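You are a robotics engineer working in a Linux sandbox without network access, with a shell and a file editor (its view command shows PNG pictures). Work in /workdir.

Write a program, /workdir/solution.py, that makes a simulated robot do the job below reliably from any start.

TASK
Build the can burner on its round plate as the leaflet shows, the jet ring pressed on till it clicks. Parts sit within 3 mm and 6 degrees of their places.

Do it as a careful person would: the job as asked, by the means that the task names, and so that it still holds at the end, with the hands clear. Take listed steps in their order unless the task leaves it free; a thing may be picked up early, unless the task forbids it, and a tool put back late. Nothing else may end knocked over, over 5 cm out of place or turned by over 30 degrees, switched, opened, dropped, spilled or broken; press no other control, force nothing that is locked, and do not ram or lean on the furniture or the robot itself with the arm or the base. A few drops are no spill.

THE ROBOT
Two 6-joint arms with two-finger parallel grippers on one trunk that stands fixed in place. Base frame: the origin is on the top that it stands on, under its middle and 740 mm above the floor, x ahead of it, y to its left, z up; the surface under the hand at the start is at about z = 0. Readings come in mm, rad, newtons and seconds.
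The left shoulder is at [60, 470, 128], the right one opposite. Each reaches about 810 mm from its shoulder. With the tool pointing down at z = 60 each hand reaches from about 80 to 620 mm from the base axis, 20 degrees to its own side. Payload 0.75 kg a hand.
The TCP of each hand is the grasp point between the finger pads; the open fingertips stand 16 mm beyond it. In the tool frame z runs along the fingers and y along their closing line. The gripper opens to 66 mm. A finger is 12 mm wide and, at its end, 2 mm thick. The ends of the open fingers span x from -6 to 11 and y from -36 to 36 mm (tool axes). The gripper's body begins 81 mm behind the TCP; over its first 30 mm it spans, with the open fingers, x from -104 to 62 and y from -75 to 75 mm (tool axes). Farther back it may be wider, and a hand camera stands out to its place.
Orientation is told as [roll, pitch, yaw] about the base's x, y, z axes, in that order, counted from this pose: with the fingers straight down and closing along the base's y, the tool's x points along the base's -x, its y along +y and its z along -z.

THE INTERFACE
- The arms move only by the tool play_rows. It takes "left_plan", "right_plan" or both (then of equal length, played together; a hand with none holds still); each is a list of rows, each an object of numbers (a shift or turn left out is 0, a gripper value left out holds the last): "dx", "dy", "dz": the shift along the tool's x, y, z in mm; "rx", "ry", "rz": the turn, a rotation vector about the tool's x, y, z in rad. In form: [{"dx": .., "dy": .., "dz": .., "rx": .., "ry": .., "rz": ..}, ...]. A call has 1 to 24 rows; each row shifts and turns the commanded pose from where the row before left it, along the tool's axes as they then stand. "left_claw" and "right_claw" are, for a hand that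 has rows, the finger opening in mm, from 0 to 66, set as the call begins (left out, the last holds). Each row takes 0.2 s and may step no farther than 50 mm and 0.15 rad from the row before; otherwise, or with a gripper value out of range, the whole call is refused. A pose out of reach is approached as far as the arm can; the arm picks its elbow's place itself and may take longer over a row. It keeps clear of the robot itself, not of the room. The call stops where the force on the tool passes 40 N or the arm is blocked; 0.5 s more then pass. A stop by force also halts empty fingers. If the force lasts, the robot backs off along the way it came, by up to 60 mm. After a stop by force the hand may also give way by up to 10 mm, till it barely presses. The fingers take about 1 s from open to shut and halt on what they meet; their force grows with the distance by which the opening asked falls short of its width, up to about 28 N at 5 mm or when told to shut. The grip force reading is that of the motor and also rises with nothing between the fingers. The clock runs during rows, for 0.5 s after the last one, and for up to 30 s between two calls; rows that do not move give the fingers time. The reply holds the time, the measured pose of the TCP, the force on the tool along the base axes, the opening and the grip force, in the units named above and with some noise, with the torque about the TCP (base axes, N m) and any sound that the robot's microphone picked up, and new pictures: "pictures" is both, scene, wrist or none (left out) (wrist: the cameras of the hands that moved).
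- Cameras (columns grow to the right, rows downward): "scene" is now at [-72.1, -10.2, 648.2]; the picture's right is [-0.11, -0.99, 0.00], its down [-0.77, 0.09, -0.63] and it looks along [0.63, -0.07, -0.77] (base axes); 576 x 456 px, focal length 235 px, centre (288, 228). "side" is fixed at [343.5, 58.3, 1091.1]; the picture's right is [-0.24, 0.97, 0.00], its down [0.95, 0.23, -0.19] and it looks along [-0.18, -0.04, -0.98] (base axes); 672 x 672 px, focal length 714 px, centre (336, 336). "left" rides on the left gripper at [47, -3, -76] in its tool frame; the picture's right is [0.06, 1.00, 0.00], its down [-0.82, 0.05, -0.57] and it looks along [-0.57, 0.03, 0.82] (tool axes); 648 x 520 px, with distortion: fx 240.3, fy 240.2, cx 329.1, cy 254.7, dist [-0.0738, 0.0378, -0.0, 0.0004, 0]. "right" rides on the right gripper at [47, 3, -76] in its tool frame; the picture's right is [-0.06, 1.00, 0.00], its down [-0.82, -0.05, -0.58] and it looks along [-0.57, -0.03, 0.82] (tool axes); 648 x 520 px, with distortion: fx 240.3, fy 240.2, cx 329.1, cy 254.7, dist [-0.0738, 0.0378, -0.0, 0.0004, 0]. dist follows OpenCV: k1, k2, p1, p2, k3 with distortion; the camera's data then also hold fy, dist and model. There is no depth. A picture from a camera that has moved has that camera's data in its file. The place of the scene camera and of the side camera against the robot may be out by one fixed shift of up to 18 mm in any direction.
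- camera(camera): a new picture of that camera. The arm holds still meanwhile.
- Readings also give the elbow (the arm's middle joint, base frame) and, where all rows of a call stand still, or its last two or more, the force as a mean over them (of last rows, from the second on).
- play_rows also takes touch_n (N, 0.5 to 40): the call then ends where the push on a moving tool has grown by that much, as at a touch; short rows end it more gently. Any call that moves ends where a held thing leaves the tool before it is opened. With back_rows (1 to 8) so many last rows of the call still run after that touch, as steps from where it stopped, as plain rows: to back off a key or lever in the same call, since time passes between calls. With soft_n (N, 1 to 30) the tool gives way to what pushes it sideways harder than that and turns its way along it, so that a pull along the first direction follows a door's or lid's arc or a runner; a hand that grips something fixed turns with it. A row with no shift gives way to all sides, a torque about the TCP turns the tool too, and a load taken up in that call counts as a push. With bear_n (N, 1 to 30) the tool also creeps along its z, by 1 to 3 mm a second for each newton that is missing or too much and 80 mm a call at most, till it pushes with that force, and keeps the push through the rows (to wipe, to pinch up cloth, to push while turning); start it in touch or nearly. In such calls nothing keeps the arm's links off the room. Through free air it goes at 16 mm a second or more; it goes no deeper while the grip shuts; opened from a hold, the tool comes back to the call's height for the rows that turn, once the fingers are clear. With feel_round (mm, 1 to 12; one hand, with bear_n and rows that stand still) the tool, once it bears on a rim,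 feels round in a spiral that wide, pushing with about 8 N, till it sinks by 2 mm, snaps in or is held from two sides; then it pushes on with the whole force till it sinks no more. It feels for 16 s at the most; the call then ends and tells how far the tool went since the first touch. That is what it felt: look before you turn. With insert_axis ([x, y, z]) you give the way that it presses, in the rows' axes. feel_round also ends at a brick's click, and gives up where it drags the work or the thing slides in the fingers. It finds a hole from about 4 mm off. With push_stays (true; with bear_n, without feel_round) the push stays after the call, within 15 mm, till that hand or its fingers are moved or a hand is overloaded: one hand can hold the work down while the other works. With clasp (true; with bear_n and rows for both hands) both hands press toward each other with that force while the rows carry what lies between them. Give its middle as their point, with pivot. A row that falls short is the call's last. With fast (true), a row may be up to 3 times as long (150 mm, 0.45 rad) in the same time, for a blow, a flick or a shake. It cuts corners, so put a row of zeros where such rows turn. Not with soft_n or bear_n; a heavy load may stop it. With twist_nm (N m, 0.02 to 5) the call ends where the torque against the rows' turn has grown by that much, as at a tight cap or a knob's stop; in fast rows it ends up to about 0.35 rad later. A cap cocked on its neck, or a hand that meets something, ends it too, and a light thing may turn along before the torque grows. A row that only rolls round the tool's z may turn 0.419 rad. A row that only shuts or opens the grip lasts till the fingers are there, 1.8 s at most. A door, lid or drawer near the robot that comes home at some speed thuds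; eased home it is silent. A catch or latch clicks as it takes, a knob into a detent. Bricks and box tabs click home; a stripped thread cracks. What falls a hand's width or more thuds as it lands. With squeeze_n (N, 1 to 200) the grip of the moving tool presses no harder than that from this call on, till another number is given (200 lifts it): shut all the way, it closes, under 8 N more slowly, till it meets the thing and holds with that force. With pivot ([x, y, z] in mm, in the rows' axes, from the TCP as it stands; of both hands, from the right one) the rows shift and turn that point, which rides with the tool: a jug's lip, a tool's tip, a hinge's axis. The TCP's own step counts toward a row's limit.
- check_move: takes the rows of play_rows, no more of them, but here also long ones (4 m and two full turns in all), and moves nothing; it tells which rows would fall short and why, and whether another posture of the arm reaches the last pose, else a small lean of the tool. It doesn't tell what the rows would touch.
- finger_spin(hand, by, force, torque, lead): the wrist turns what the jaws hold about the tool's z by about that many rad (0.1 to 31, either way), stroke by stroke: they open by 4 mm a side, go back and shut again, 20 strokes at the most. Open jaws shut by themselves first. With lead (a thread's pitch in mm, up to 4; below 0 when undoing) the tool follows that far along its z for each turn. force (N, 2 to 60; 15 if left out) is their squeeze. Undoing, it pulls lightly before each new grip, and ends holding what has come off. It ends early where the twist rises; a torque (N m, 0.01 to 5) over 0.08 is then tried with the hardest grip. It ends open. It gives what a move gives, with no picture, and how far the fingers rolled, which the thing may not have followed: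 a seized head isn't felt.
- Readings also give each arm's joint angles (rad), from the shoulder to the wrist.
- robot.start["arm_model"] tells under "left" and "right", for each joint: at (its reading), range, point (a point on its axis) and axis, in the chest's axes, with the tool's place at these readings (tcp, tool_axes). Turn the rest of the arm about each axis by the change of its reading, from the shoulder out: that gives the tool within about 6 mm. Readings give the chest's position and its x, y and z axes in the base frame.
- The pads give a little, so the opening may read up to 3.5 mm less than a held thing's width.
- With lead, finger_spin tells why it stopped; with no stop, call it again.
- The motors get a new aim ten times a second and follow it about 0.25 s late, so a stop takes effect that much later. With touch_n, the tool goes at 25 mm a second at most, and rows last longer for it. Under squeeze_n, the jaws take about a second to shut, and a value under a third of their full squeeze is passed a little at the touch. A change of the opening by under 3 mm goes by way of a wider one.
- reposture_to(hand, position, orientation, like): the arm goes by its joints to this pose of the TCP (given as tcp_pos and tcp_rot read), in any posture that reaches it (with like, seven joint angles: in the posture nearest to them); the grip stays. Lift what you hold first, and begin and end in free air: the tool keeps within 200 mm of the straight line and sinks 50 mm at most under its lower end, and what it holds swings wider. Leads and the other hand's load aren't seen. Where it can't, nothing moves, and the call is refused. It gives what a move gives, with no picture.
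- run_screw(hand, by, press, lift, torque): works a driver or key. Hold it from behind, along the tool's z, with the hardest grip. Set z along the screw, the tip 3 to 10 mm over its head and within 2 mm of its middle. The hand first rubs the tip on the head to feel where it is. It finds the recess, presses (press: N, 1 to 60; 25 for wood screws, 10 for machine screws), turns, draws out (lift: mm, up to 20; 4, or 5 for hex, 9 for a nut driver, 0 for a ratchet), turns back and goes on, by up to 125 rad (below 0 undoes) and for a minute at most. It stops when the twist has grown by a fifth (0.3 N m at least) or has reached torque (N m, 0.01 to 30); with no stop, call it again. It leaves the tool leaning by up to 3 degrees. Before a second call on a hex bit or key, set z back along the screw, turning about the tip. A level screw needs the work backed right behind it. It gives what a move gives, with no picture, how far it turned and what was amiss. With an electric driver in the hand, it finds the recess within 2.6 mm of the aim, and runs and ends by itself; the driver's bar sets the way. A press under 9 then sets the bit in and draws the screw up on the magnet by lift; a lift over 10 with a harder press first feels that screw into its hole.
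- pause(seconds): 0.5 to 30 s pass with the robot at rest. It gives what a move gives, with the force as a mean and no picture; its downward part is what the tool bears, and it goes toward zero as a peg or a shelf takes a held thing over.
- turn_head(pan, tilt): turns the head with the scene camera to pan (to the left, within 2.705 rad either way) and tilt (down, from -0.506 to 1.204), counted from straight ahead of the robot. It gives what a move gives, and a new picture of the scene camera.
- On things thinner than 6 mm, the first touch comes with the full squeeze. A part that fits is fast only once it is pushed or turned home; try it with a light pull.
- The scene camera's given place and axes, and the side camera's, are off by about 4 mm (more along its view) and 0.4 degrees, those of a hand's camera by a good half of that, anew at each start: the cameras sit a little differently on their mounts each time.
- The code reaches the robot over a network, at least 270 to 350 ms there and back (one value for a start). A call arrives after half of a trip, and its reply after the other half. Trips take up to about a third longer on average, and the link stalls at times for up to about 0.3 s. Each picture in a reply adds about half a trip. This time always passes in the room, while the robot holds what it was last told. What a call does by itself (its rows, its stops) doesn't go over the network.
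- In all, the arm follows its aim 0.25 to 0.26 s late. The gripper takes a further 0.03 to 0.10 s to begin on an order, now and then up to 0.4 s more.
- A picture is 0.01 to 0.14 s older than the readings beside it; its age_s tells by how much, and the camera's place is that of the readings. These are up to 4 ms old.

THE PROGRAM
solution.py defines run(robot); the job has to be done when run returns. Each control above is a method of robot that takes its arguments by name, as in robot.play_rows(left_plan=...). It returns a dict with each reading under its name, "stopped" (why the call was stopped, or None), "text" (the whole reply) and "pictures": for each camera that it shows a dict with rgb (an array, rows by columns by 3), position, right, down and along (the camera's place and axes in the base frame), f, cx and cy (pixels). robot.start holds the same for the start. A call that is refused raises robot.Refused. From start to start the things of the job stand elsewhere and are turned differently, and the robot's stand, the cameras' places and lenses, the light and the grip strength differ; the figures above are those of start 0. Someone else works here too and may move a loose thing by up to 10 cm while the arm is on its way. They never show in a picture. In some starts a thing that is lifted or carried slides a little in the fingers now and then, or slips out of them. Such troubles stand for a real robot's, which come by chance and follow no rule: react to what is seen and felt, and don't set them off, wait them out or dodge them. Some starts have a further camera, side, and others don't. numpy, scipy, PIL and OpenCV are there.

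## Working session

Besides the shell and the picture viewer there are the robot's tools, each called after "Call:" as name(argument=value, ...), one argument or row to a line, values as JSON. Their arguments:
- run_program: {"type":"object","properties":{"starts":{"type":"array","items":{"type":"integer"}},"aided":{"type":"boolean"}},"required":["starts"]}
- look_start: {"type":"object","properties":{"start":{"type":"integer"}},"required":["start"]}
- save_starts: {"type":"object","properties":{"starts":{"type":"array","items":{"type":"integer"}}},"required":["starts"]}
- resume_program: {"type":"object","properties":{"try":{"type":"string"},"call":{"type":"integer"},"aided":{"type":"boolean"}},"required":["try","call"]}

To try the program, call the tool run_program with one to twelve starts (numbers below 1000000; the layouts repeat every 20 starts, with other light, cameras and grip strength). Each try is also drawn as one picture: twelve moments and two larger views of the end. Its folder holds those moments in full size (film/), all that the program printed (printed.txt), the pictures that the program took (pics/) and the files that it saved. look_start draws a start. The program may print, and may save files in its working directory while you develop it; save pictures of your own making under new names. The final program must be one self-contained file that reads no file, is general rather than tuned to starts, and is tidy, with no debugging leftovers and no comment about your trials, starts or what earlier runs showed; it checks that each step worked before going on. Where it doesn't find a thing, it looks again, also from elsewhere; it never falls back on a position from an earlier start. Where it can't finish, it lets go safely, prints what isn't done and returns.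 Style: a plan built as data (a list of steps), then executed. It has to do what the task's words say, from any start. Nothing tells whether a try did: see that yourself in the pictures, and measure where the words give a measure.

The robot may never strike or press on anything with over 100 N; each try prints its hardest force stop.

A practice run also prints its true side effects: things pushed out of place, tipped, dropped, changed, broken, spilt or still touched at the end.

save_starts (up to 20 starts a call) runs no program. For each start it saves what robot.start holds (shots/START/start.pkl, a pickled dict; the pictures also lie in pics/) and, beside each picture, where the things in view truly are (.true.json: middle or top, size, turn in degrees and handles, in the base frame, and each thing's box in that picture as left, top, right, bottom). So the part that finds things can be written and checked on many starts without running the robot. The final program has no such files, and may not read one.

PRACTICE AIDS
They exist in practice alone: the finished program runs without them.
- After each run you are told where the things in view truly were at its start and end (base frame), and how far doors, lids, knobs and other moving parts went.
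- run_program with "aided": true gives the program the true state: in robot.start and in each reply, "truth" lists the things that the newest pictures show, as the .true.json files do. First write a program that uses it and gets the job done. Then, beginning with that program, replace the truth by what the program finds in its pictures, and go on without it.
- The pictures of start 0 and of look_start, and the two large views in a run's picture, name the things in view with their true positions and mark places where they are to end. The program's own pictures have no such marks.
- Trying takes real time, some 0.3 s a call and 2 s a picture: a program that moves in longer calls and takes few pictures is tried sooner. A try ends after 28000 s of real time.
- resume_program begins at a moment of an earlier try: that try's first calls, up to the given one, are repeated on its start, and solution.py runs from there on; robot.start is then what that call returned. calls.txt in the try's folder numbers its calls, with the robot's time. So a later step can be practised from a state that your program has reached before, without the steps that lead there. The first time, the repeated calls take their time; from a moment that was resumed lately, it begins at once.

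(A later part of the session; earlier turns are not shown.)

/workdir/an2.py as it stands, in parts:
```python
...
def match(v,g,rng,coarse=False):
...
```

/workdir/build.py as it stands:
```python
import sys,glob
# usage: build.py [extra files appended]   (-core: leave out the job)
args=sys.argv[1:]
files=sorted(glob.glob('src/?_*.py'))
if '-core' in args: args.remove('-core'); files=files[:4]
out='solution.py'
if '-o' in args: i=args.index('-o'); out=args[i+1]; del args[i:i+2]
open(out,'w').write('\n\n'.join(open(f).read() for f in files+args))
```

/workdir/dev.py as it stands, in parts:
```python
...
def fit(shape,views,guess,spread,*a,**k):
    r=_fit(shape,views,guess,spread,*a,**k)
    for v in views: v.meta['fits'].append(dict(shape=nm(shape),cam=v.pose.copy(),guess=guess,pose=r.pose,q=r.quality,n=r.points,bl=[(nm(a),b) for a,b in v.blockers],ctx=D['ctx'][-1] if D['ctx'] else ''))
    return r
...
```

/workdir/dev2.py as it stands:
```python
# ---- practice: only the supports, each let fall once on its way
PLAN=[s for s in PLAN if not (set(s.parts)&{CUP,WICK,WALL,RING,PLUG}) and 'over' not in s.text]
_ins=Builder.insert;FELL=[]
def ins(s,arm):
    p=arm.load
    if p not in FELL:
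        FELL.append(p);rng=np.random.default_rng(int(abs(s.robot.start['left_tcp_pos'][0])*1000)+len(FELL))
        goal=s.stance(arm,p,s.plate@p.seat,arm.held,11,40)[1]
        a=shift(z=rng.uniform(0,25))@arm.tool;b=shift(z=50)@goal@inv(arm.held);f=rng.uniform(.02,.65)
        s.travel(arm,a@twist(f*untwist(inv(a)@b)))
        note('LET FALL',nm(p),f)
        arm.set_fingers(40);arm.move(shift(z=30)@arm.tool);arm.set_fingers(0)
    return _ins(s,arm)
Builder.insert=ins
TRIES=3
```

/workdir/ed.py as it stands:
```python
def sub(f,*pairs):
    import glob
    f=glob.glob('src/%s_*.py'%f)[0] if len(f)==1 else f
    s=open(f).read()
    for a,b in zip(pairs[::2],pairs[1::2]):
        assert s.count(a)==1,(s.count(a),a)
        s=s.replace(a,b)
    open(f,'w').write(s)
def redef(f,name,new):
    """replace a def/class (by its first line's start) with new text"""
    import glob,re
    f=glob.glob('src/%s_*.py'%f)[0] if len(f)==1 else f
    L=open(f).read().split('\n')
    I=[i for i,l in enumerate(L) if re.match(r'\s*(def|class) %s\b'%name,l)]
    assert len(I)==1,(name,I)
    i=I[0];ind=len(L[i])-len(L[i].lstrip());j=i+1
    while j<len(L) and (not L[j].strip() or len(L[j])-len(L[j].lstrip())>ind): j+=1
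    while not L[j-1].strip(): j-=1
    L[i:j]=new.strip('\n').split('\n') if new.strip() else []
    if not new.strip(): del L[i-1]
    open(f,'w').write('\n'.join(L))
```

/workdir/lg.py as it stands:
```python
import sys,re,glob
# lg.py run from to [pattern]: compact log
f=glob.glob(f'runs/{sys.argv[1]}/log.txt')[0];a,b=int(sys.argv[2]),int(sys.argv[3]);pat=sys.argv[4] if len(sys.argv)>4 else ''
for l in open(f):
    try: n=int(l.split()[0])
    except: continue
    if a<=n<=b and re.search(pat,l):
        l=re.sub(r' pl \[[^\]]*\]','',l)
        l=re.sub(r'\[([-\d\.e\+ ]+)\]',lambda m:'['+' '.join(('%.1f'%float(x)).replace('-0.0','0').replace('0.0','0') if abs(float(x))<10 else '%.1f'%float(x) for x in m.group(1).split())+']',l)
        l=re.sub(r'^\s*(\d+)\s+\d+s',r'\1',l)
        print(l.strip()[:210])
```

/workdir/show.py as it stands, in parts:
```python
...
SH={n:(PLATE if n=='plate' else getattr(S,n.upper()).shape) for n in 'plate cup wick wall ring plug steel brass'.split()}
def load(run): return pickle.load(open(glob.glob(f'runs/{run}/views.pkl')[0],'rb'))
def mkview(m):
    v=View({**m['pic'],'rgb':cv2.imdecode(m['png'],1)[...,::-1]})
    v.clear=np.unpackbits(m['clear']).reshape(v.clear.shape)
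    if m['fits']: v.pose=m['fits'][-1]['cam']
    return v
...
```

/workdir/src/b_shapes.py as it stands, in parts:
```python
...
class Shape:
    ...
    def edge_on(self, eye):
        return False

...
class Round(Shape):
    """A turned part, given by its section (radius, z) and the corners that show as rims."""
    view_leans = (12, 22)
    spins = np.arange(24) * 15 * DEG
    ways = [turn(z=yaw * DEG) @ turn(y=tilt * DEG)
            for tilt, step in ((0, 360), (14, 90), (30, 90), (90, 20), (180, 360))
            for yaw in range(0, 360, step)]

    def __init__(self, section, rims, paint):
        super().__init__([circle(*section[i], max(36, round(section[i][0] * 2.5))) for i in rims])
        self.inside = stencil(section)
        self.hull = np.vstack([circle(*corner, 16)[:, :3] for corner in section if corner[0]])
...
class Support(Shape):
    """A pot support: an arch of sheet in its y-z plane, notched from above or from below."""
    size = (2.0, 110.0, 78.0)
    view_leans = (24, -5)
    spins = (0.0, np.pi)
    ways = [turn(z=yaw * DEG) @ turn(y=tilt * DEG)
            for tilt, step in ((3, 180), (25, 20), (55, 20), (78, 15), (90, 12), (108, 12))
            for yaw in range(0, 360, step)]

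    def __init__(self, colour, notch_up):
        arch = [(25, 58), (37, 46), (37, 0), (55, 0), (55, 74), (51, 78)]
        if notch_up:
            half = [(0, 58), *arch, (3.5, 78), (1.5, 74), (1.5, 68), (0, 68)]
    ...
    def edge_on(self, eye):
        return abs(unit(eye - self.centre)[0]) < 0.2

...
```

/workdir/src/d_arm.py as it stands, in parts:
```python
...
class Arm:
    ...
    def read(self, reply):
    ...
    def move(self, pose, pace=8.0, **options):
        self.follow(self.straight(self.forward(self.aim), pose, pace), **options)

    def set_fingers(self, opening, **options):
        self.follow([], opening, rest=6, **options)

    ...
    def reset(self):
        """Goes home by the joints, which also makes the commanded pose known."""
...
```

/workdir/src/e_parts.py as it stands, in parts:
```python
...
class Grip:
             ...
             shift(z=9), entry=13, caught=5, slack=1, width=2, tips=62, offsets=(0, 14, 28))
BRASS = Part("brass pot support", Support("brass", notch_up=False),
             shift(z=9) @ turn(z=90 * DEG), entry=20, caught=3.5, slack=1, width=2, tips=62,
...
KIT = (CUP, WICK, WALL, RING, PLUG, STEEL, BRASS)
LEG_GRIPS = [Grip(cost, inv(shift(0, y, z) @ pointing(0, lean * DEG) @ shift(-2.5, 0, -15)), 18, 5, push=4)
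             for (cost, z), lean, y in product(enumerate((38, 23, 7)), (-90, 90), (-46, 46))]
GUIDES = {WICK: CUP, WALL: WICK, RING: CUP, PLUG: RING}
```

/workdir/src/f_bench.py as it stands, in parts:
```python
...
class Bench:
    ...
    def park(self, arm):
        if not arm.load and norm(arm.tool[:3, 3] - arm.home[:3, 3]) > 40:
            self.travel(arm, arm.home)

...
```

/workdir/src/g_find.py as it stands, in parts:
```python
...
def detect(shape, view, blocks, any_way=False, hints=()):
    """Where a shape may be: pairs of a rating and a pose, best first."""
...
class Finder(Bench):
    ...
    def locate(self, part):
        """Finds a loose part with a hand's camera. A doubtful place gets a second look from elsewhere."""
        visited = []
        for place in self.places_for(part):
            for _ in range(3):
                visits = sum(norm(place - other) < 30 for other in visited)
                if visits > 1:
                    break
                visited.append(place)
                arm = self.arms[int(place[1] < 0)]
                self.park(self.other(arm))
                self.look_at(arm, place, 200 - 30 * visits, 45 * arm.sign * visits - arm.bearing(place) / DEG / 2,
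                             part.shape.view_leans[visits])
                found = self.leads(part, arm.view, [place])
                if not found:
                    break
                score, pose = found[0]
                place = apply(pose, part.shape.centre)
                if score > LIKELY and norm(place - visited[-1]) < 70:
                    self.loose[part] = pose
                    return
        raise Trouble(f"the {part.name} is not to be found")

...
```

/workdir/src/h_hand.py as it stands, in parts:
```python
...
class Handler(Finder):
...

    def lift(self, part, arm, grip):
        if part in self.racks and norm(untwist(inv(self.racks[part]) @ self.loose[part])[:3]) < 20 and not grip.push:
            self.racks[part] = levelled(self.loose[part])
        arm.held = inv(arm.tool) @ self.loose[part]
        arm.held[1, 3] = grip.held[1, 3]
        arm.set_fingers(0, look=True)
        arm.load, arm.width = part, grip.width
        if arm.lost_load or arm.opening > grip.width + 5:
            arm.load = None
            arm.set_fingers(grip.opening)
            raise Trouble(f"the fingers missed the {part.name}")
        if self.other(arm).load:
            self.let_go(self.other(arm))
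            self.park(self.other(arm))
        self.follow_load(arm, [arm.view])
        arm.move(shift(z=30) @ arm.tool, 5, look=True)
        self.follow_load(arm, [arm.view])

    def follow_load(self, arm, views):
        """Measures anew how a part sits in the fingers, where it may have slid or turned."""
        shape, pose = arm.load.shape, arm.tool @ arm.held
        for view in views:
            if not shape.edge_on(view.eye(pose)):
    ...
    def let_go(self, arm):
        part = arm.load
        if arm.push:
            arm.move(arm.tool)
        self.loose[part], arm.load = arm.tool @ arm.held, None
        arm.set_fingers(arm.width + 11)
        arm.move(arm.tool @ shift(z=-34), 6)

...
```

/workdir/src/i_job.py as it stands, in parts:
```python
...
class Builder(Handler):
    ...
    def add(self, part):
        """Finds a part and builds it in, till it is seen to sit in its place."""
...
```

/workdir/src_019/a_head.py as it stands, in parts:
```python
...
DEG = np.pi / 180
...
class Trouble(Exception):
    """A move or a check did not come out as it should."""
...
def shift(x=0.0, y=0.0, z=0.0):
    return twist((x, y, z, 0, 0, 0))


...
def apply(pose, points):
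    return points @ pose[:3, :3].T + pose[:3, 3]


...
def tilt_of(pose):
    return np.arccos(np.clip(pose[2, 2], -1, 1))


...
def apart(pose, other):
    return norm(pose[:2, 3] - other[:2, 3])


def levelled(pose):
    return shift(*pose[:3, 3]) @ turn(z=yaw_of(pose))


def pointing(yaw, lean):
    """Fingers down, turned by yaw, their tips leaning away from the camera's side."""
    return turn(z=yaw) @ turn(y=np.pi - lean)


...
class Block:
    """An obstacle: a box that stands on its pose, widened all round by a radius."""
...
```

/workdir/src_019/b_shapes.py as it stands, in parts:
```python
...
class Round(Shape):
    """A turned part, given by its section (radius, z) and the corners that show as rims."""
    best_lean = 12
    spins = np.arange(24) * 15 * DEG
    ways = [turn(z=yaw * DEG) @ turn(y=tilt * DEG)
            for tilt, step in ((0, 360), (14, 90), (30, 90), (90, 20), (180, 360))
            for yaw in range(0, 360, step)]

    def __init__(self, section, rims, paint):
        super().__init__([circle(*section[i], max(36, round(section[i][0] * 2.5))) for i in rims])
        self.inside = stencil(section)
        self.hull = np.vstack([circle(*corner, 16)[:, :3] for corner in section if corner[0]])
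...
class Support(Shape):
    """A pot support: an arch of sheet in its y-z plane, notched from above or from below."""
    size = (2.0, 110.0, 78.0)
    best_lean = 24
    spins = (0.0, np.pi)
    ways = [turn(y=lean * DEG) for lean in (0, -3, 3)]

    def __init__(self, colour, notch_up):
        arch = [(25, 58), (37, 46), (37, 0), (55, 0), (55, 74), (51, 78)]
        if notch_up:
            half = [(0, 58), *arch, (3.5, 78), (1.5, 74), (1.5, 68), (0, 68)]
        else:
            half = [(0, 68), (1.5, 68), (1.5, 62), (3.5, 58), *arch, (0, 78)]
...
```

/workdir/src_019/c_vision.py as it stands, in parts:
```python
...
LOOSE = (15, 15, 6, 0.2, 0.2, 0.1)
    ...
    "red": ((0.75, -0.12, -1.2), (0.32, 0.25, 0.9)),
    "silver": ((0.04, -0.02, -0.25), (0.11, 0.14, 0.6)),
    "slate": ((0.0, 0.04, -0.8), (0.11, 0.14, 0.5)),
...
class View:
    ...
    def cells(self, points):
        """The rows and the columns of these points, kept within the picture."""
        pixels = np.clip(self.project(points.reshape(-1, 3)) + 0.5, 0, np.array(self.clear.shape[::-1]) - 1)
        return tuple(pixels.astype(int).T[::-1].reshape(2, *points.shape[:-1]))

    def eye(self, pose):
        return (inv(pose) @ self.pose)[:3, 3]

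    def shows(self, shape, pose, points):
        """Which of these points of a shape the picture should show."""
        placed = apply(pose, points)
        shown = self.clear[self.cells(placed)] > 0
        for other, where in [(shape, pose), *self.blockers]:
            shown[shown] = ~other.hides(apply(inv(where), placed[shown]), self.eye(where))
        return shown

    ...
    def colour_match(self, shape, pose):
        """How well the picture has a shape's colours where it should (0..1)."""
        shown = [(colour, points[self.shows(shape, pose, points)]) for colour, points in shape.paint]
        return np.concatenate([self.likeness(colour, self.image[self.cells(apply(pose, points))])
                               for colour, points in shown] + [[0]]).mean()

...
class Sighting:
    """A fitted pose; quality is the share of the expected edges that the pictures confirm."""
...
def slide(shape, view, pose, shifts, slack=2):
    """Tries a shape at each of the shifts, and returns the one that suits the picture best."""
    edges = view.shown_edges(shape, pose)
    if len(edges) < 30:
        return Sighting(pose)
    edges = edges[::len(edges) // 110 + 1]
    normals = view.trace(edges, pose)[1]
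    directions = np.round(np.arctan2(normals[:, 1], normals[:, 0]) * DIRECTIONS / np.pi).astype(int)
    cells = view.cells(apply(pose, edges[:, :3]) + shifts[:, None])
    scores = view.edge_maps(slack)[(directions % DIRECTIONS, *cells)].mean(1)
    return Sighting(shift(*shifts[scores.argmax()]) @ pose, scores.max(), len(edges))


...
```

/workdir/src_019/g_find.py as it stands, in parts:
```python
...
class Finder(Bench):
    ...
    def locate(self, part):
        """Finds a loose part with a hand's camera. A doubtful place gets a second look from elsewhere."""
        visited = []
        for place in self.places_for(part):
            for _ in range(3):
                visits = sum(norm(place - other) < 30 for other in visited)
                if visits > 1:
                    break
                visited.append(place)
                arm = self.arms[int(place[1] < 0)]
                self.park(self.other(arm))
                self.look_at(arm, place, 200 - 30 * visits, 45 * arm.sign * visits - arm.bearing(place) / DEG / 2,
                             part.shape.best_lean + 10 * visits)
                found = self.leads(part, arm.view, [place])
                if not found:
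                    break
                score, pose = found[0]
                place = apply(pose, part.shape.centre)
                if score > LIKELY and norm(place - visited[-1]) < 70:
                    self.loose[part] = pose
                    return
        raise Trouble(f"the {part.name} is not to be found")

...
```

View /workdir/v/a.png

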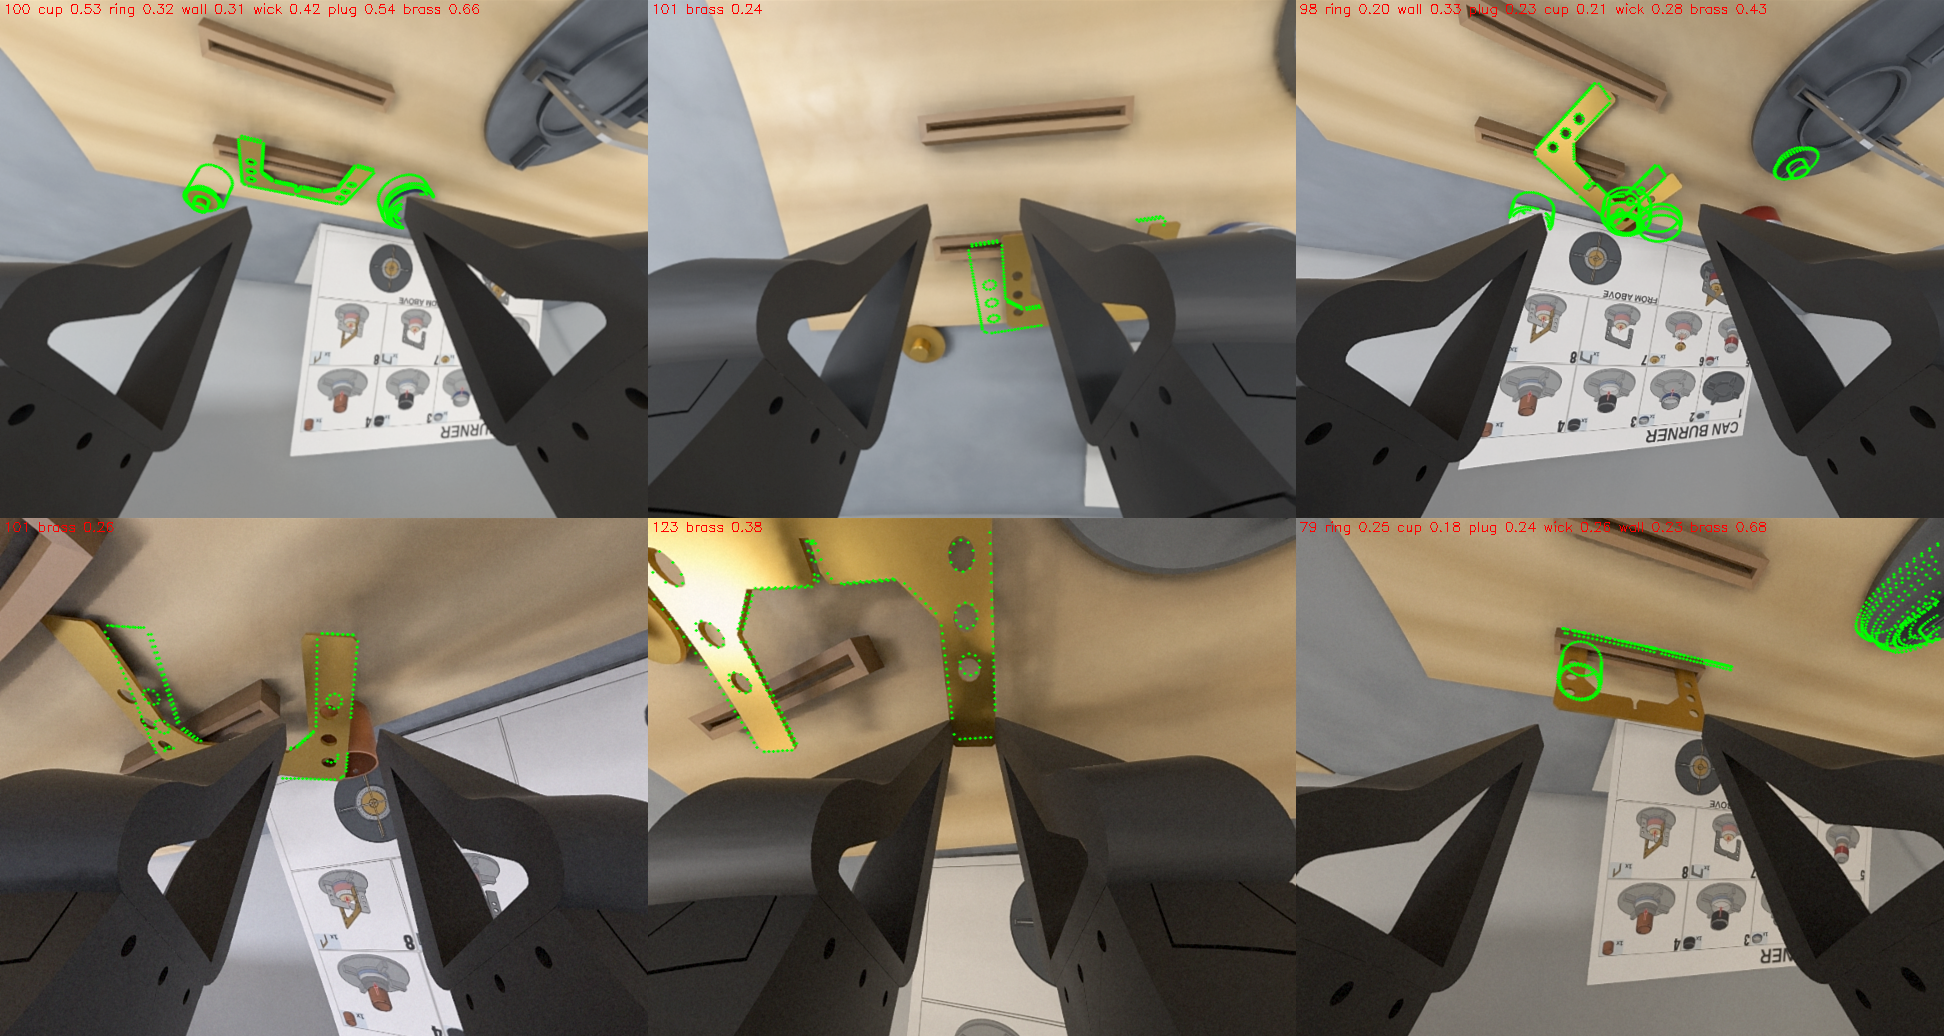

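```bash
cd /workdir && cat > e7.py <<'EOF'
from ed import *
sub('b','''    view_leans = (12, 22)
''','''    best_lean = 12
''','''    view_leans = (24, -5)
''','''    best_lean = 24
''')
sub('g','part.shape.view_leans[visits]','part.shape.best_lean + 10 * visits')
sub('c','''    if len(edges) < 30:
        return Sighting(pose)''','''    if len(edges) < 30 or shape.edge_on(view.eye(pose)):
        return Sighting(pose)''')
sub('e','''LEG_GRIPS = [Grip(cost, inv(shift(0, y, z) @ pointing(0, lean * DEG) @ shift(-2.5, 0, -15)), 18, 5, push=4)
             for (cost, z), lean, y in product(enumerate((38, 23, 7)), (-90, 90), (-46, 46))]
''','''LEG_GRIPS = [  # across a leg of a fallen support: deep, or with the fingertips on what it lies on
    Grip(cost + push / 3, inv(shift(0, y, z) @ pointing(0, lean * DEG) @ shift(-2.5, 0, depth - 16)),
         18, depth + 4, push)
    for (depth, push), (cost, z), lean, y
    in product(((8, 0), (1, 4)), enumerate((38, 23, 8)), (-90, 90), (-46, 46))]
''')
redef('h','lift','''
    def lift(self, part, arm, grip):
        """Shuts the fingers on a part and raises it. If the other hand holds it too, that one lets go."""
        pose, other = self.loose[part], self.other(arm)
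        if part in self.racks and apart(pose, self.racks[part]) < 20 and tilt_of(pose) < 0.2:
            self.racks[part] = levelled(pose)
        arm.load, arm.width, arm.held = part, grip.width, inv(arm.tool) @ pose
        arm.held[1, 3] = grip.held[1, 3]
        with suppress(Trouble):
            arm.set_fingers(0, look=True)
        if arm.lost_load or arm.opening > grip.width + 5:
            arm.load = None
            arm.set_fingers(grip.opening)
            raise Trouble(f"the fingers missed the {part.name}")
        if other.load:
            self.let_go(other)
            self.park(other)
            other.reset()
        self.follow_load(arm, [arm.view])
        arm.move(shift(z=30) @ arm.tool, 5, look=True)
        self.follow_load(arm, [arm.view])
''')
EOF
python3 e7.py; python3 build.py; cat > ev5.py <<'EOF'
from show import *
import re,time,os
out={}
for run in sorted(glob.glob('runs/019_*')+glob.glob('runs/018_*')+['runs/021_start9']):
    L=open(run+'/log.txt').read().split('\n');seen=set()
    for l in L:
        m=re.match(r'\s*(\d+)\s+\d+s detect (\w+) ([\d.]+) \[([^\]]*)\]',l)
        if m and m[2] not in seen and m[2]!='plate': seen.add(m[2]);out.setdefault(m[2],[]).append((float(m[3]),run[5:],int(m[1]),[float(x) for x in m[4].split()]))
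for k,v in out.items(): print(k,sorted(x[0] for x in v))
for k in 'steel','brass':
    for r0,run,n,p in sorted(out[k])[:5]:
        m=[m for m in load(run) if m['n']==n][0];v=mkview(m);v.blockers=[];t=time.process_time()
        r=detect(SH[k],v,[Block(shift(),(0,0,60),50)],True,[np.array(p)])
        s=fit(SH[k],[v],r[0][1],LOOSE);pts=np.vstack([x for _,x in SH[k].paint]);pts=pts[v.shows(SH[k],s.pose,pts)]
        R,G,B=np.log(v.image[v.cells(apply(s.pose,pts))]+6).T
        print(k,run,n,r0,'%.2f q%.2f c%.2f'%(r[0][0],s.quality,v.colour_match(SH[k],s.pose)),(r[0][1][:3,3]-p).round(),np.median([R-G,B-G,G-np.log(v.light+6)],axis=1).round(2),'%.0fs'%(time.process_time()-t))
EOF
OMP_NUM_THREADS=1 python3 ev5.py
```

```text
plug [0.17, 0.31, 0.38, 0.46, 0.5, 0.52, 0.54, 0.55, 0.55, 0.57, 0.58, 0.59, 0.6, 0.6, 0.62, 0.63, 0.65, 0.71]
cup [0.47, 0.54, 0.54, 0.55, 0.55, 0.56, 0.56, 0.56, 0.57, 0.58, 0.58, 0.59, 0.59, 0.59, 0.6, 0.61, 0.61, 0.62, 0.65, 0.67]
wick [0.5, 0.55, 0.58, 0.58, 0.59, 0.6, 0.61, 0.63, 0.64, 0.66, 0.66, 0.66, 0.67, 0.68, 0.68, 0.69, 0.69, 0.7, 0.7, 0.71]
wall [0.25, 0.3, 0.35, 0.42, 0.42, 0.44, 0.47, 0.48, 0.48, 0.48, 0.52, 0.52, 0.53, 0.54, 0.54, 0.56, 0.57, 0.6, 0.6, 0.64]
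ring [0.48, 0.54, 0.55, 0.55, 0.56, 0.56, 0.56, 0.61, 0.61, 0.62, 0.64, 0.65, 0.66, 0.67, 0.68, 0.69, 0.69, 0.69, 0.69, 0.7]
steel [0.42, 0.46, 0.46, 0.47, 0.47, 0.48, 0.48, 0.49, 0.49, 0.52, 0.52, 0.54, 0.56, 0.58, 0.58, 0.59, 0.6, 0.6, 0.6]
brass [0.35, 0.36, 0.37, 0.4, 0.4, 0.43, 0.44, 0.44, 0.44, 0.44, 0.45, 0.46, 0.47, 0.49, 0.49, 0.5, 0.51, 0.51]
steel 018_start28 119 0.42 0.42 q0.49 c0.65 [-0. -0.  0.] [ 0.18 -0.27 -0.62] 18s
steel 019_start23 143 0.46 0.46 q0.61 c0.47 [-0. -0. -0.] [ 0.21 -0.32 -0.59] 16s
steel 021_start9 18 0.46 0.46 q0.56 c0.58 [-0. -0. -0.] [ 0.19 -0.29 -0.59] 16s
steel 019_start29 115 0.47 0.47 q0.49 c0.82 [-0. -0. -0.] [ 0.17 -0.2  -0.54] 19s
steel 019_start31 135 0.47 0.47 q0.60 c0.52 [ 0. -0.  0.] [ 0.24 -0.26 -0.64] 16s
brass 021_start9 79 0.35 0.35 q0.52 c0.36 [-0.  0.  0.] [ 0.48 -1.35 -0.75] 4s
brass 019_start31 173 0.36 0.36 q0.53 c0.35 [-1. -1. -0.] [ 0.54 -1.26 -0.78] 7s
brass 018_start28 152 0.37 0.37 q0.49 c0.48 [ 0. -0. -0.] [ 0.48 -1.24 -0.74] 8s
brass 018_start37 177 0.4 0.40 q0.48 c0.59 [-0. -0.  0.] [ 0.46 -1.18 -0.76] 8s
brass 019_start21 168 0.4 0.40 q0.58 c0.39 [0. 0. 0.] [ 0.52 -1.3  -0.7 ] 8s
```

```bash
cd /workdir && cat > ev6.py <<'EOF'
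from show import *
import re,time,os
out={}
for run in sorted(glob.glob('runs/019_*')+glob.glob('runs/018_*')+glob.glob('runs/021_*')):
    for m in load(run[5:]):
        if not set(m['ctx'])&{'locate'} and m['pic'].get('dist') is not None: continue
        v=None
        for f in m['fits']:
            k=f['shape']
            if k in('brass','steel','plug','wall') and f['q']>.47 and f['n']>90 and not SH[k].edge_on((inv(f['pose'])@f['cam'])[:3,3]):
                v=v or mkview(m);v.pose=f['cam'];v.blockers=[]
                pts=np.vstack([x for _,x in SH[k].paint]);pts=pts[v.shows(SH[k],f['pose'],pts)]
                if len(pts)<10: continue
                R,G,B=np.log(v.image[v.cells(apply(f['pose'],pts))]+6).T
                c=v.colour_match(SH[k],f['pose'])
                if c>.08: out.setdefault((k,'head' if v.rgb.shape[0]<500 else 'hand','up' if tilt_of(f['pose'])<.5 or k=='wall' else 'flat'),[]).append([*np.median([R-G,B-G,G-np.log(v.light+6)],axis=1),c,f['q']])
np.set_printoptions(precision=2,suppress=True,linewidth=200)
for k in sorted(out): print(k,len(out[k]),*np.percentile(out[k],[5,50,95],axis=0).T)
EOF
OMP_NUM_THREADS=1 python3 ev6.py; for r in runs/019_* runs/018_*; do grep -E 'detect (plug|wall) 0\.(1|2|3[0-4])' $r/log.txt | head -2 | sed "s|^|${r#runs/} |" | cut -c1-120; done
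```

```text
('brass', 'hand', 'flat') 7 [0.24 0.31 0.35] [-0.95 -0.8  -0.68] [-0.54 -0.5  -0.39] [0.48 0.77 0.89] [0.6  0.64 0.74]
('brass', 'hand', 'up') 152 [0.34 0.43 0.49] [-1.24 -1.09 -0.84] [-0.79 -0.72 -0.58] [0.47 0.66 0.81] [0.5  0.58 0.66]
('brass', 'head', 'up') 62 [0.34 0.42 0.47] [-1.08 -0.98 -0.78] [-0.74 -0.67 -0.57] [0.58 0.69 0.8 ] [0.51 0.61 0.68]
('plug', 'hand', 'flat') 1 [0.27 0.27 0.27] [-0.8 -0.8 -0.8] [-0.37 -0.37 -0.37] [0.74 0.74 0.74] [0.6 0.6 0.6]
('plug', 'hand', 'up') 86 [0.22 0.3  0.35] [-0.95 -0.83 -0.6 ] [-0.66 -0.45  0.08] [0.33 0.77 0.92] [0.48 0.57 0.74]
('plug', 'head', 'up') 58 [0.18 0.3  0.36] [-0.87 -0.79 -0.65] [-0.53 -0.28  0.3 ] [0.23 0.69 0.86] [0.5  0.6  0.75]
('steel', 'hand', 'flat') 2 [0.01 0.01 0.02] [-0.01 -0.01 -0.01] [-0.42 -0.37 -0.32] [0.4  0.45 0.49] [0.66 0.67 0.67]
('steel', 'hand', 'up') 61 [0.1  0.15 0.35] [-0.91 -0.2  -0.1 ] [-0.75 -0.59 -0.44] [0.14 0.81 0.92] [0.49 0.55 0.62]
('steel', 'head', 'up') 33 [0.09 0.15 0.2 ] [-0.28 -0.23 -0.17] [-0.55 -0.44 -0.4 ] [0.57 0.7  0.8 ] [0.48 0.56 0.61]
('wall', 'hand', 'up') 64 [0.29 0.5  0.62] [-0.65 -0.48 -0.25] [-1.02 -0.83 -0.45] [0.28 0.54 0.67] [0.52 0.65 0.75]
('wall', 'head', 'up') 58 [0.23 0.48 0.53] [-0.6  -0.47 -0.38] [-0.92 -0.79 -0.32] [0.1  0.54 0.62] [0.57 0.73 0.81]
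019_start35 113  360s detect plug 0.31 [ 130. -257.   12.] t2 0.31 [ 130. -257.   13.] t2
019_start47  18   84s detect wall 0.25 [131.  54.   5.] t20 0.24 [ 243. -181.   13.] t26
018_start20  18   78s detect plug 0.17 [ 494. -295.   20.] t83 0.17 [278. 327.  26.] t107
018_start27  18   79s detect wall 0.30 [ 243. -178.   13.] t27 0.26 [379. -56.  22.] t84
018_start27  19   88s detect wall 0.16 [386. -65.  10.] t15 0.14 [333. -75.  15.] t90
018_start36  19   89s detect wall 0.23 [460. -83.  20.] t100 0.22 [ 437. -182.    9.] t90
018_start36  20   94s detect wall 0.19 [ 442. -134.   21.] t96 0.16 [ 469. -273.   10.] t89
```

```bash
cd /workdir && cat > e7.py <<'EOF'
from ed import *
sub('c','''    "silver":''','''    "sheet brass": ((0.41, -1.05, -0.65), (0.19, 0.34, 0.6)),
    "silver":''')
sub('e','Support("brass",','Support("sheet brass",')
EOF
python3 e7.py; sed -i 's/rng.uniform(.02,.65)/rng.uniform(.02,.75)/; s/^TRIES=3/TRIES=4/' dev2.py && python3 build.py dev.py dev2.py
```

```text
(no output)
```

Call:
run_program(
  starts=[2,3,7,9,12,13],
)

```text
start 2: the program ran to its end; ended at 492 s after 144 calls; force stops 0; side effects: none; picture: runs/022_start2/film.png
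truly, at the start (base frame, mm): blue fuel cup middle [176.0, -133.0, 14.0], turned -72.0 degrees; black felt wick middle [368.0, 143.0, 22.0], turned -36.0 degrees; copper inner wall middle [150.0, 16.0, 18.0], turned -91.0 degrees; brass filler plug middle [262.0, -319.0, 19.0], turned 153.0 degrees; steel pot support middle [355.0, -220.0, 48.0], turned -90.0 degrees; brass pot support middle [430.0, -220.0, 48.0], turned -90.0 degrees; red jet ring middle [437.0, 12.0, 24.0], turned 66.0 degrees; steel priming plate middle [309.0, -20.0, 20.0], turned -90.0 degrees; can burner board middle [344.0, -20.0, 12.0], turned -90.0 degrees; can burner leaflet middle [619.0, 24.0, 133.0], turned -91.0 degrees
truly, at the end (base frame, mm): blue fuel cup middle [176.0, -133.0, 14.0], turned -72.0 degrees; black felt wick middle [368.0, 143.0, 22.0], turned -36.0 degrees; copper inner wall middle [150.0, 16.0, 18.0], turned -91.0 degrees; brass filler plug middle [262.0, -319.0, 19.0], turned 153.0 degrees; steel pot support middle [309.0, -20.0, 56.0], turned -90.0 degrees; brass pot support middle [310.0, -20.0, 56.0], turned -180.0 degrees; red jet ring middle [437.0, 12.0, 24.0], turned 66.0 degrees; steel priming plate middle [309.0, -20.0, 20.0], turned -90.0 degrees; can burner board middle [344.0, -20.0, 12.0], turned -90.0 degrees; teal pack towel middle [165.0, -762.0, 21.0], its own corners [[261.0, -681.0, 1.0], [236.0, -755.0, 1.0], [125.0, -864.0, 18.0], [182.0, -691.0, 7.0]], 22% lying open; blue bandana middle [470.0, -768.0, 25.0], its own corners [[526.0, -728.0, 38.0], [613.0, -743.0, 8.0], [357.0, -746.0, 91.0], [341.0, -805.0, 0.0]], 21% lying open
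Trouble: the steel pot support slipped out of the fingers.
Trouble: the brass pot support slipped out of the fingers.
The can burner is built.

start 3: the program ran to its end; ended at 448 s after 134 calls; force stops 0; side effects: none; picture: runs/022_start3/film.png
truly, at the start (base frame, mm): blue fuel cup middle [150.0, 141.0, 9.0], turned 158.0 degrees; black felt wick middle [370.0, 279.0, 22.0], turned 89.0 degrees; copper inner wall middle [341.0, 348.0, 26.0], turned 104.0 degrees; brass filler plug middle [180.0, -110.0, 14.0], turned 51.0 degrees; steel pot support middle [355.0, -170.0, 48.0], turned -90.0 degrees; brass pot support middle [430.0, -170.0, 48.0], turned -90.0 degrees; red jet ring middle [160.0, 35.0, 15.0], turned -71.0 degrees; steel priming plate middle [309.0, 30.0, 20.0], turned -90.0 degrees; can burner board middle [344.0, 30.0, 12.0], turned -90.0 degrees; can burner leaflet middle [610.0, -46.0, 133.0], turned -89.0 degrees
truly, at the end (base frame, mm): blue fuel cup middle [150.0, 141.0, 9.0], turned 158.0 degrees; black felt wick middle [370.0, 279.0, 22.0], turned 89.0 degrees; copper inner wall middle [341.0, 348.0, 26.0], turned 104.0 degrees; brass filler plug middle [180.0, -110.0, 14.0], turned 51.0 degrees; steel pot support middle [309.0, 30.0, 56.0], turned -90.0 degrees; brass pot support middle [308.0, 30.0, 56.0], turned 0.0 degrees; red jet ring middle [160.0, 35.0, 15.0], turned -71.0 degrees; teal pack towel middle [165.0, -712.0, 21.0], its own corners [[262.0, -631.0, 1.0], [236.0, -705.0, 1.0], [125.0, -814.0, 18.0], [182.0, -641.0, 7.0]], 22% lying open; blue bandana middle [470.0, -718.0, 25.0], its own corners [[526.0, -678.0, 38.0], [614.0, -693.0, 8.0], [357.0, -696.0, 91.0], [341.0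, -755.0, 0.0]], 21% lying open; steel priming plate middle [309.0, 30.0, 20.0], turned -90.0 degrees; can burner board middle [344.0, 30.0, 12.0], turned -90.0 degrees
Trouble: the steel pot support slipped out of the fingers.
Trouble: the brass pot support slipped out of the fingers.
The can burner is built.

start 7: the program ran to its end; ended at 655 s after 182 calls; force stops 0; side effects: none; picture: runs/022_start7/film.png
truly, at the start (base frame, mm): blue fuel cup middle [265.0, 358.0, 18.0], turned -178.0 degrees; black felt wick middle [332.0, 318.0, 22.0], turned -171.0 degrees; copper inner wall middle [127.0, 54.0, 21.0], turned -27.0 degrees; brass filler plug middle [243.0, -182.0, 19.0], turned -56.0 degrees; steel pot support middle [305.0, -120.0, 48.0], turned -90.0 degrees; brass pot support middle [380.0, -120.0, 48.0], turned -90.0 degrees; red jet ring middle [327.0, -220.0, 24.0], turned -167.0 degrees; steel priming plate middle [259.0, 80.0, 20.0], turned -90.0 degrees; can burner board middle [294.0, 80.0, 12.0], turned -90.0 degrees; can burner leaflet middle [554.0, 80.0, 133.0], turned -90.0 degrees
truly, at the end (base frame, mm): blue fuel cup middle [265.0, 358.0, 18.0], turned -178.0 degrees; black felt wick middle [332.0, 318.0, 22.0], turned -171.0 degrees; copper inner wall middle [127.0, 54.0, 21.0], turned -27.0 degrees; brass filler plug middle [243.0, -182.0, 19.0], turned -56.0 degrees; steel pot support middle [259.0, 79.0, 56.0], turned 90.0 degrees; brass pot support middle [258.0, 80.0, 56.0], turned -180.0 degrees; red jet ring middle [327.0, -220.0, 24.0], turned -167.0 degrees; blue bandana middle [420.0, -668.0, 25.0], its own corners [[476.0, -628.0, 38.0], [563.0, -643.0, 8.0], [307.0, -646.0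, 91.0], [291.0, -705.0, 0.0]], 21% lying open; steel priming plate middle [259.0, 80.0, 20.0], turned -90.0 degrees; teal pack towel middle [115.0, -662.0, 21.0], its own corners [[211.0, -581.0, 1.0], [186.0, -655.0, 1.0], [75.0, -764.0, 18.0], [132.0, -591.0, 7.0]], 22% lying open; can burner board middle [294.0, 80.0, 12.0], turned -90.0 degrees; can burner leaflet middle [554.0, 80.0, 133.0], turned -90.0 degrees
Trouble: the steel pot support slipped out of the fingers.
Trouble: the brass pot support slipped out of the fingers.
Trouble: the fingers missed the brass pot support.
Trouble: the fingers missed the brass pot support.
The can burner is built.

start 9: the program ran to its end; ended at 543 s after 152 calls; force stops 0; side effects: none; picture: runs/022_start9/film.png
truly, at the start (base frame, mm): blue fuel cup middle [344.0, 210.0, 18.0], turned -56.0 degrees; black felt wick middle [219.0, 289.0, 22.0], turned 153.0 degrees; copper inner wall middle [419.0, 212.0, 26.0], turned 58.0 degrees; brass filler plug middle [306.0, -261.0, 19.0], turned 168.0 degrees; steel pot support middle [355.0, -220.0, 48.0], turned -90.0 degrees; brass pot support middle [430.0, -220.0, 48.0], turned -90.0 degrees; red jet ring middle [137.0, 55.0, 15.0], turned -69.0 degrees; steel priming plate middle [309.0, -20.0, 20.0], turned -90.0 degrees; can burner board middle [344.0, -20.0, 12.0], turned -90.0 degrees; can burner leaflet middle [611.0, -8.0, 133.0], turned -92.0 degrees
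truly, at the end (base frame, mm): blue fuel cup middle [344.0, 210.0, 18.0], turned -56.0 degrees; black felt wick middle [219.0, 289.0, 22.0], turned 153.0 degrees; copper inner wall middle [419.0, 212.0, 26.0], turned 58.0 degrees; brass filler plug middle [306.0, -261.0, 19.0], turned 168.0 degrees; steel pot support middle [309.0, -20.0, 56.0], turned -90.0 degrees; brass pot support middle [309.0, -20.0, 56.0], turned 0.0 degrees; red jet ring middle [137.0, 55.0, 15.0], turned -69.0 degrees; steel priming plate middle [309.0, -20.0, 20.0], turned -90.0 degrees; teal pack towel middle [165.0, -762.0, 21.0], its own corners [[262.0, -681.0, 1.0], [236.0, -755.0, 1.0], [125.0, -864.0, 18.0], [182.0, -691.0, 7.0]], 22% lying open; can burner board middle [344.0, -20.0, 12.0], turned -90.0 degrees; blue bandana middle [470.0, -768.0, 25.0], its own corners [[526.0, -728.0, 38.0], [614.0, -743.0, 8.0], [357.0, -746.0, 91.0], [341.0, -805.0, 0.0]], 21% lying open
Trouble: the steel pot support slipped out of the fingers.
Trouble: the steel pot support is not where it was.
Trouble: the right arm stopped: stopped in row 12 (right hand): the held thing left the tool; the commanded pose is now the measured one.
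Trouble: the brass pot support slipped out of the fingers.
The can burner is built.

start 12: the program ran to its end; ended at 569 s after 162 calls; force stops 0; side effects: none; picture: runs/022_start12/film.png
truly, at the start (base frame, mm): blue fuel cup middle [374.0, 37.0, 18.0], turned 100.0 degrees; black felt wick middle [342.0, 271.0, 22.0], turned -55.0 degrees; copper inner wall middle [155.0, 46.0, 26.0], turned 140.0 degrees; brass filler plug middle [404.0, -34.0, 19.0], turned -80.0 degrees; steel pot support middle [305.0, -170.0, 48.0], turned -90.0 degrees; brass pot support middle [380.0, -170.0, 48.0], turned -90.0 degrees; red jet ring middle [441.0, -235.0, 24.0], turned -130.0 degrees; can burner board middle [294.0, 30.0, 12.0], turned -90.0 degrees; steel priming plate middle [259.0, 30.0, 20.0], turned -90.0 degrees; can burner leaflet middle [558.0, 43.0, 133.0], turned -91.0 degrees
truly, at the end (base frame, mm): blue fuel cup middle [374.0, 37.0, 18.0], turned 100.0 degrees; black felt wick middle [342.0, 271.0, 22.0], turned -55.0 degrees; copper inner wall middle [155.0, 46.0, 26.0], turned 140.0 degrees; brass filler plug middle [404.0, -34.0, 19.0], turned -80.0 degrees; steel pot support middle [259.0, 30.0, 56.0], turned -90.0 degrees; brass pot support middle [259.0, 30.0, 56.0], turned 0.0 degrees; red jet ring middle [441.0, -235.0, 24.0], turned -130.0 degrees; blue bandana middle [420.0, -718.0, 25.0], its own corners [[476.0, -678.0, 38.0], [564.0, -693.0, 8.0], [307.0, -696.0, 91.0], [291.0, -755.0, 0.0]], 21% lying open; teal pack towel middle [115.0, -712.0, 21.0], its own corners [[212.0, -631.0, 1.0], [186.0, -705.0, 1.0], [75.0, -814.0, 18.0], [132.0, -641.0, 7.0]], 22% lying open; steel priming plate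 middle [259.0, 30.0, 20.0], turned -90.0 degrees; can burner board middle [294.0, 30.0, 12.0], turned -90.0 degrees
Trouble: the steel pot support slipped out of the fingers.
Trouble: the steel pot support cannot be handed over.
Trouble: the left arm stopped: stopped in row 21 (left hand): the held thing left the tool; the commanded pose is now the measured one.
Trouble: the brass pot support slipped out of the fingers.
The can burner is built.

start 13: the program ran to its end; ended at 552 s after 157 calls; force stops 0; side effects: none; picture: runs/022_start13/film.png
truly, at the start (base frame, mm): blue fuel cup middle [355.0, 177.0, 18.0], turned 118.0 degrees; black felt wick middle [108.0, 94.0, 22.0], turned -66.0 degrees; copper inner wall middle [255.0, 98.0, 26.0], turned -106.0 degrees; brass filler plug middle [353.0, -71.0, 19.0], turned -115.0 degrees; steel pot support middle [255.0, -220.0, 48.0], turned -90.0 degrees; brass pot support middle [330.0, -220.0, 48.0], turned -90.0 degrees; red jet ring middle [115.0, -278.0, 24.0], turned 8.0 degrees; steel priming plate middle [209.0, -20.0, 20.0], turned -90.0 degrees; can burner board middle [244.0, -20.0, 12.0], turned -90.0 degrees; can burner leaflet middle [514.0, 17.0, 133.0], turned -89.0 degrees
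truly, at the end (base frame, mm): blue fuel cup middle [355.0, 177.0, 18.0], turned 118.0 degrees; black felt wick middle [108.0, 94.0, 22.0], turned -66.0 degrees; copper inner wall middle [255.0, 98.0, 26.0], turned -106.0 degrees; brass filler plug middle [353.0, -71.0, 19.0], turned -115.0 degrees; steel pot support middle [209.0, -19.0, 56.0], turned -90.0 degrees; brass pot support middle [209.0, -20.0, 56.0], turned -180.0 degrees; red jet ring middle [115.0, -278.0, 24.0], turned 8.0 degrees; blue bandana middle [370.0, -768.0, 25.0], its own corners [[426.0, -728.0, 38.0], [514.0, -743.0, 8.0], [257.0, -746.0, 91.0], [241.0, -805.0, 0.0]], 21% lying open; can burner board middle [244.0, -20.0, 12.0], turned -90.0 degrees; steel priming plate middle [209.0, -20.0, 20.0], turned -90.0 degrees; can burner leaflet middle [514.0, 17.0, 133.0], turned -89.0 degrees
Trouble: the steel pot support slipped out of the fingers.
Trouble: the right arm stopped: stopped in row 11 (right hand): the held thing left the tool; the commanded pose is now the measured one.
Trouble: the brass pot support slipped out of the fingers.
The can burner is built.
```

```bash
cd /workdir; for s in 7 9 12 13; do echo == $s; python3 lg.py 022_start$s 30 200 'grip \w+ \(.*(46.0)|w 1[0-9]\.|TROUB|grip steel None.*xx' | grep -v 'slipped out' | cut -c1-140; done; python3 lg.py 022_start12 40 56 'grip|exam' | cut -c1-140
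```

```text
== 7
53 held steel w 17.2 d [-0.5 0.2 0.5 -0.1 -0.9 -0.7] rel [20.4 -145.7 4.7] [57.0 0.9] F 2.6 steel 0.79/170
54 held steel w 17.2 d [0 0 0 -0.1 -0.1 0] rel [19.8 -146.5 31.9] [57.0 0.8] F -7.0 steel 0.79/170
56 held steel w 17.2 d [-0.1 -0.1 -0.1 -0.1 0.1 0.1] rel [14.6 -80.5 129.7] [-12.1 21.7] F -4.2 steel 0.67/170
116 TROUBLE in pick the fingers missed the brass pot support
129 TROUBLE in pick the fingers missed the brass pot support
140 held brass w 17.2 d [-3.6 0.2 -1.3 0.2 4.7 -0.9] rel [27.1 -95.2 -2.4] [35.7 -44.2] F 4.1 brass 0.47/147
141 held brass w 17.2 d [0.3 0.3 1.0 0.2 0.1 -1.0] rel [27.5 -92.5 20.3] [35.5 -44.5] F -8.4 brass 0.54/143
143 held brass w 17.2 d [-0.9 -0.1 0.3 -0.3 -0.2 -1.8] rel [16.2 -76.4 128.2] [-12.8 -21.1] F -4.3 brass 0.67/138
== 9
33 TROUBLE in examine the steel pot support is not where it was
41 held steel w 17.2 d [-1.6 0.1 1.4 -0.1 -0.5 -0.6] rel [10.9 -123.4 2.0] [52.7 -22.4] F 11.9 steel 0.80/170
42 held steel w 17.2 d [-0.1 0.1 -0.3 0.1 0.1 -0.1] rel [8.7 -125.7 26.2] [52.7 -22.6] F -7.4 steel 0.41/183
43 TROUBLE in follow the right arm stopped: stopped in row 12 (right hand): the held thing left the tool; the commanded pose is now the meas
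52 held steel w 17.2 d [-0.8 -0.1 0.7 0.1 -0.3 0.2] rel [-5.4 -123.5 -3.9] [55.7 -7.1] F 4.2 steel 0.74/141
53 held steel w 17.2 d [0.1 0.1 0.1 0.2 1.4 -0.6] rel [-8.8 -126.0 19.1] [56.1 -7.2] F -8.5 steel 0.70/142
55 held steel w 17.2 d [-0.2 0 -0.1 0 0.4 -0.2] rel [-45.7 16.0 124.5] [-6.2 24.7] F 0.3 steel 0.80/141
114 held brass w 17.2 d [-0.6 0.1 0.1 0.1 -0.3 0.2] rel [87.8 -115.7 2.7] [52.1 -23.8] F 5.3 brass 0.72/139
115 held brass w 17.2 d [-0.2 0 0 0 -0.1 0.2] rel [85.1 -117.9 26.6] [52.0 -24.0] F -8.4 brass 0.70/138
117 held brass w 17.2 d [-0.1 -0.1 -0.2 0 0.1 0] rel [-44.8 19.7 126.7] [-6.3 24.2] F -3.2 brass 0.81/137
== 12
47 held steel w 17.0 d [-1.2 -0.2 -0.1 -0.5 -0.3 -0.4] rel [10.1 -114.9 1.1] [56.4 -10.0] F 10.9 steel 0.77/174
48 held steel w 17.0 d [19.3 -0.5 4.9 0 -15.0 1.0] rel [13.4 -115.9 4.4] [55.0 -7.6] F -7.3 steel 0.39/168
50 held steel w 17.0 d [-0.4 2.0 -0.9 1.0 -0.8 -0.2] rel [13.0 -31.1 126.7] [-7.0 -23.2] F -0.4 steel 0.39/170
51 TROUBLE in follow the left arm stopped: stopped in row 21 (left hand): the held thing left the tool; the commanded pose is now the measur
62 held steel w 17.0 d [1.0 0.5 -0.6 0 0.5 0.2] rel [-131.0 -108.6 -6.4] [41.6 -39.4] F 7.2 steel 0.78/253
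63 held steel w 17.0 d [0.7 0.1 0.1 0 -0.3 0.1] rel [-131.3 -112.6 18.1] [41.7 -39.3] F -7.7 steel 0.76/252
66 held steel w 17.0 d [0.1 0 0 0 -0.4 0.2] rel [8.8 -34.7 125.4] [-6.9 24.0] F 1.3 steel 0.67/244
121 held brass w 17.0 d [0.1 0.3 -0.7 -0.2 0 0.2] rel [57.3 -112.7 0.1] [49.6 -28.0] F 5.1 brass 0.71/155
122 held brass w 17.0 d [-0.1 0 0 0 0.1 0.1] rel [56.0 -115.5 23.2] [49.6 -27.9] F -8.6 brass 0.75/155
124 held brass w 17.0 d [0 0 -0.1 0 -0.1 -0.1] rel [11.3 -33.1 128.2] [-12.8 21.1] F 3.9 brass 0.78/155
== 13
38 held steel w 17.1 d [-1.3 0.4 1.4 -0.1 -0.3 -0.3] rel [15.2 -132.1 1.2] [56.6 8.6] F 12.3 steel 0.81/174
39 held steel w 17.2 d [0.1 0.2 -0.3 0.3 0.5 0.2] rel [13.8 -136.6 25.6] [56.7 8.1] F -8.5 steel 0.41/190
41 TROUBLE in follow the right arm stopped: stopped in row 11 (right hand): the held thing left the tool; the commanded pose is now the meas
51 held steel w 17.2 d [1.7 0.3 0.1 -0.1 0.1 -0.3] rel [122.6 2.2 4.3] [-30.2 48.7] F 5.7 steel 0.84/207
52 held steel w 17.2 d [-0.1 0 0 0 0.2 -0.1] rel [120.5 5.3 25.5] [-30.0 48.8] F -7.8 steel 0.80/206
54 held steel w 17.2 d [-0.2 0 -0.1 0 0 -0.1] rel [66.7 19.4 127.5] [-6.8 -23.9] F -4.3 steel 0.80/203
112 held brass w 17.2 d [-0.7 0.3 2.1 0.2 -0.7 0.4] rel [73.5 -147.4 2.9] [48.4 30.7] F 5.4 brass 0.77/141
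113 held brass w 17.2 d [0 0.1 0 0.1 0 0] rel [71.5 -150.9 27.9] [48.5 30.5] F -7.7 brass 0.75/141
115 held brass w 17.2 d [-0.1 0 -0.1 0 0 0] rel [64.0 14.7 126.1] [-6.4 24.0] F 0.1 brass 0.84/141
42 examine steel [304.7 -92.3 19.5] axis [56.2 -11.1] steel 0.73/237
43 examine steel [304.8 -92.5 19.8] axis [56.2 -11.1] steel 0.75/220
44 examine steel [304.6 -92.5 19.5] axis [56.2 -11.0] steel 0.75/218
45 examine steel [304.3 -92.6 19.6] axis [56.2 -11.0] steel 0.75/216
50 grip steel None
55 grip steel None
55 grip steel ('right', 'tip [-8.0 46.0 38.0] lean 0', 0.0)
```

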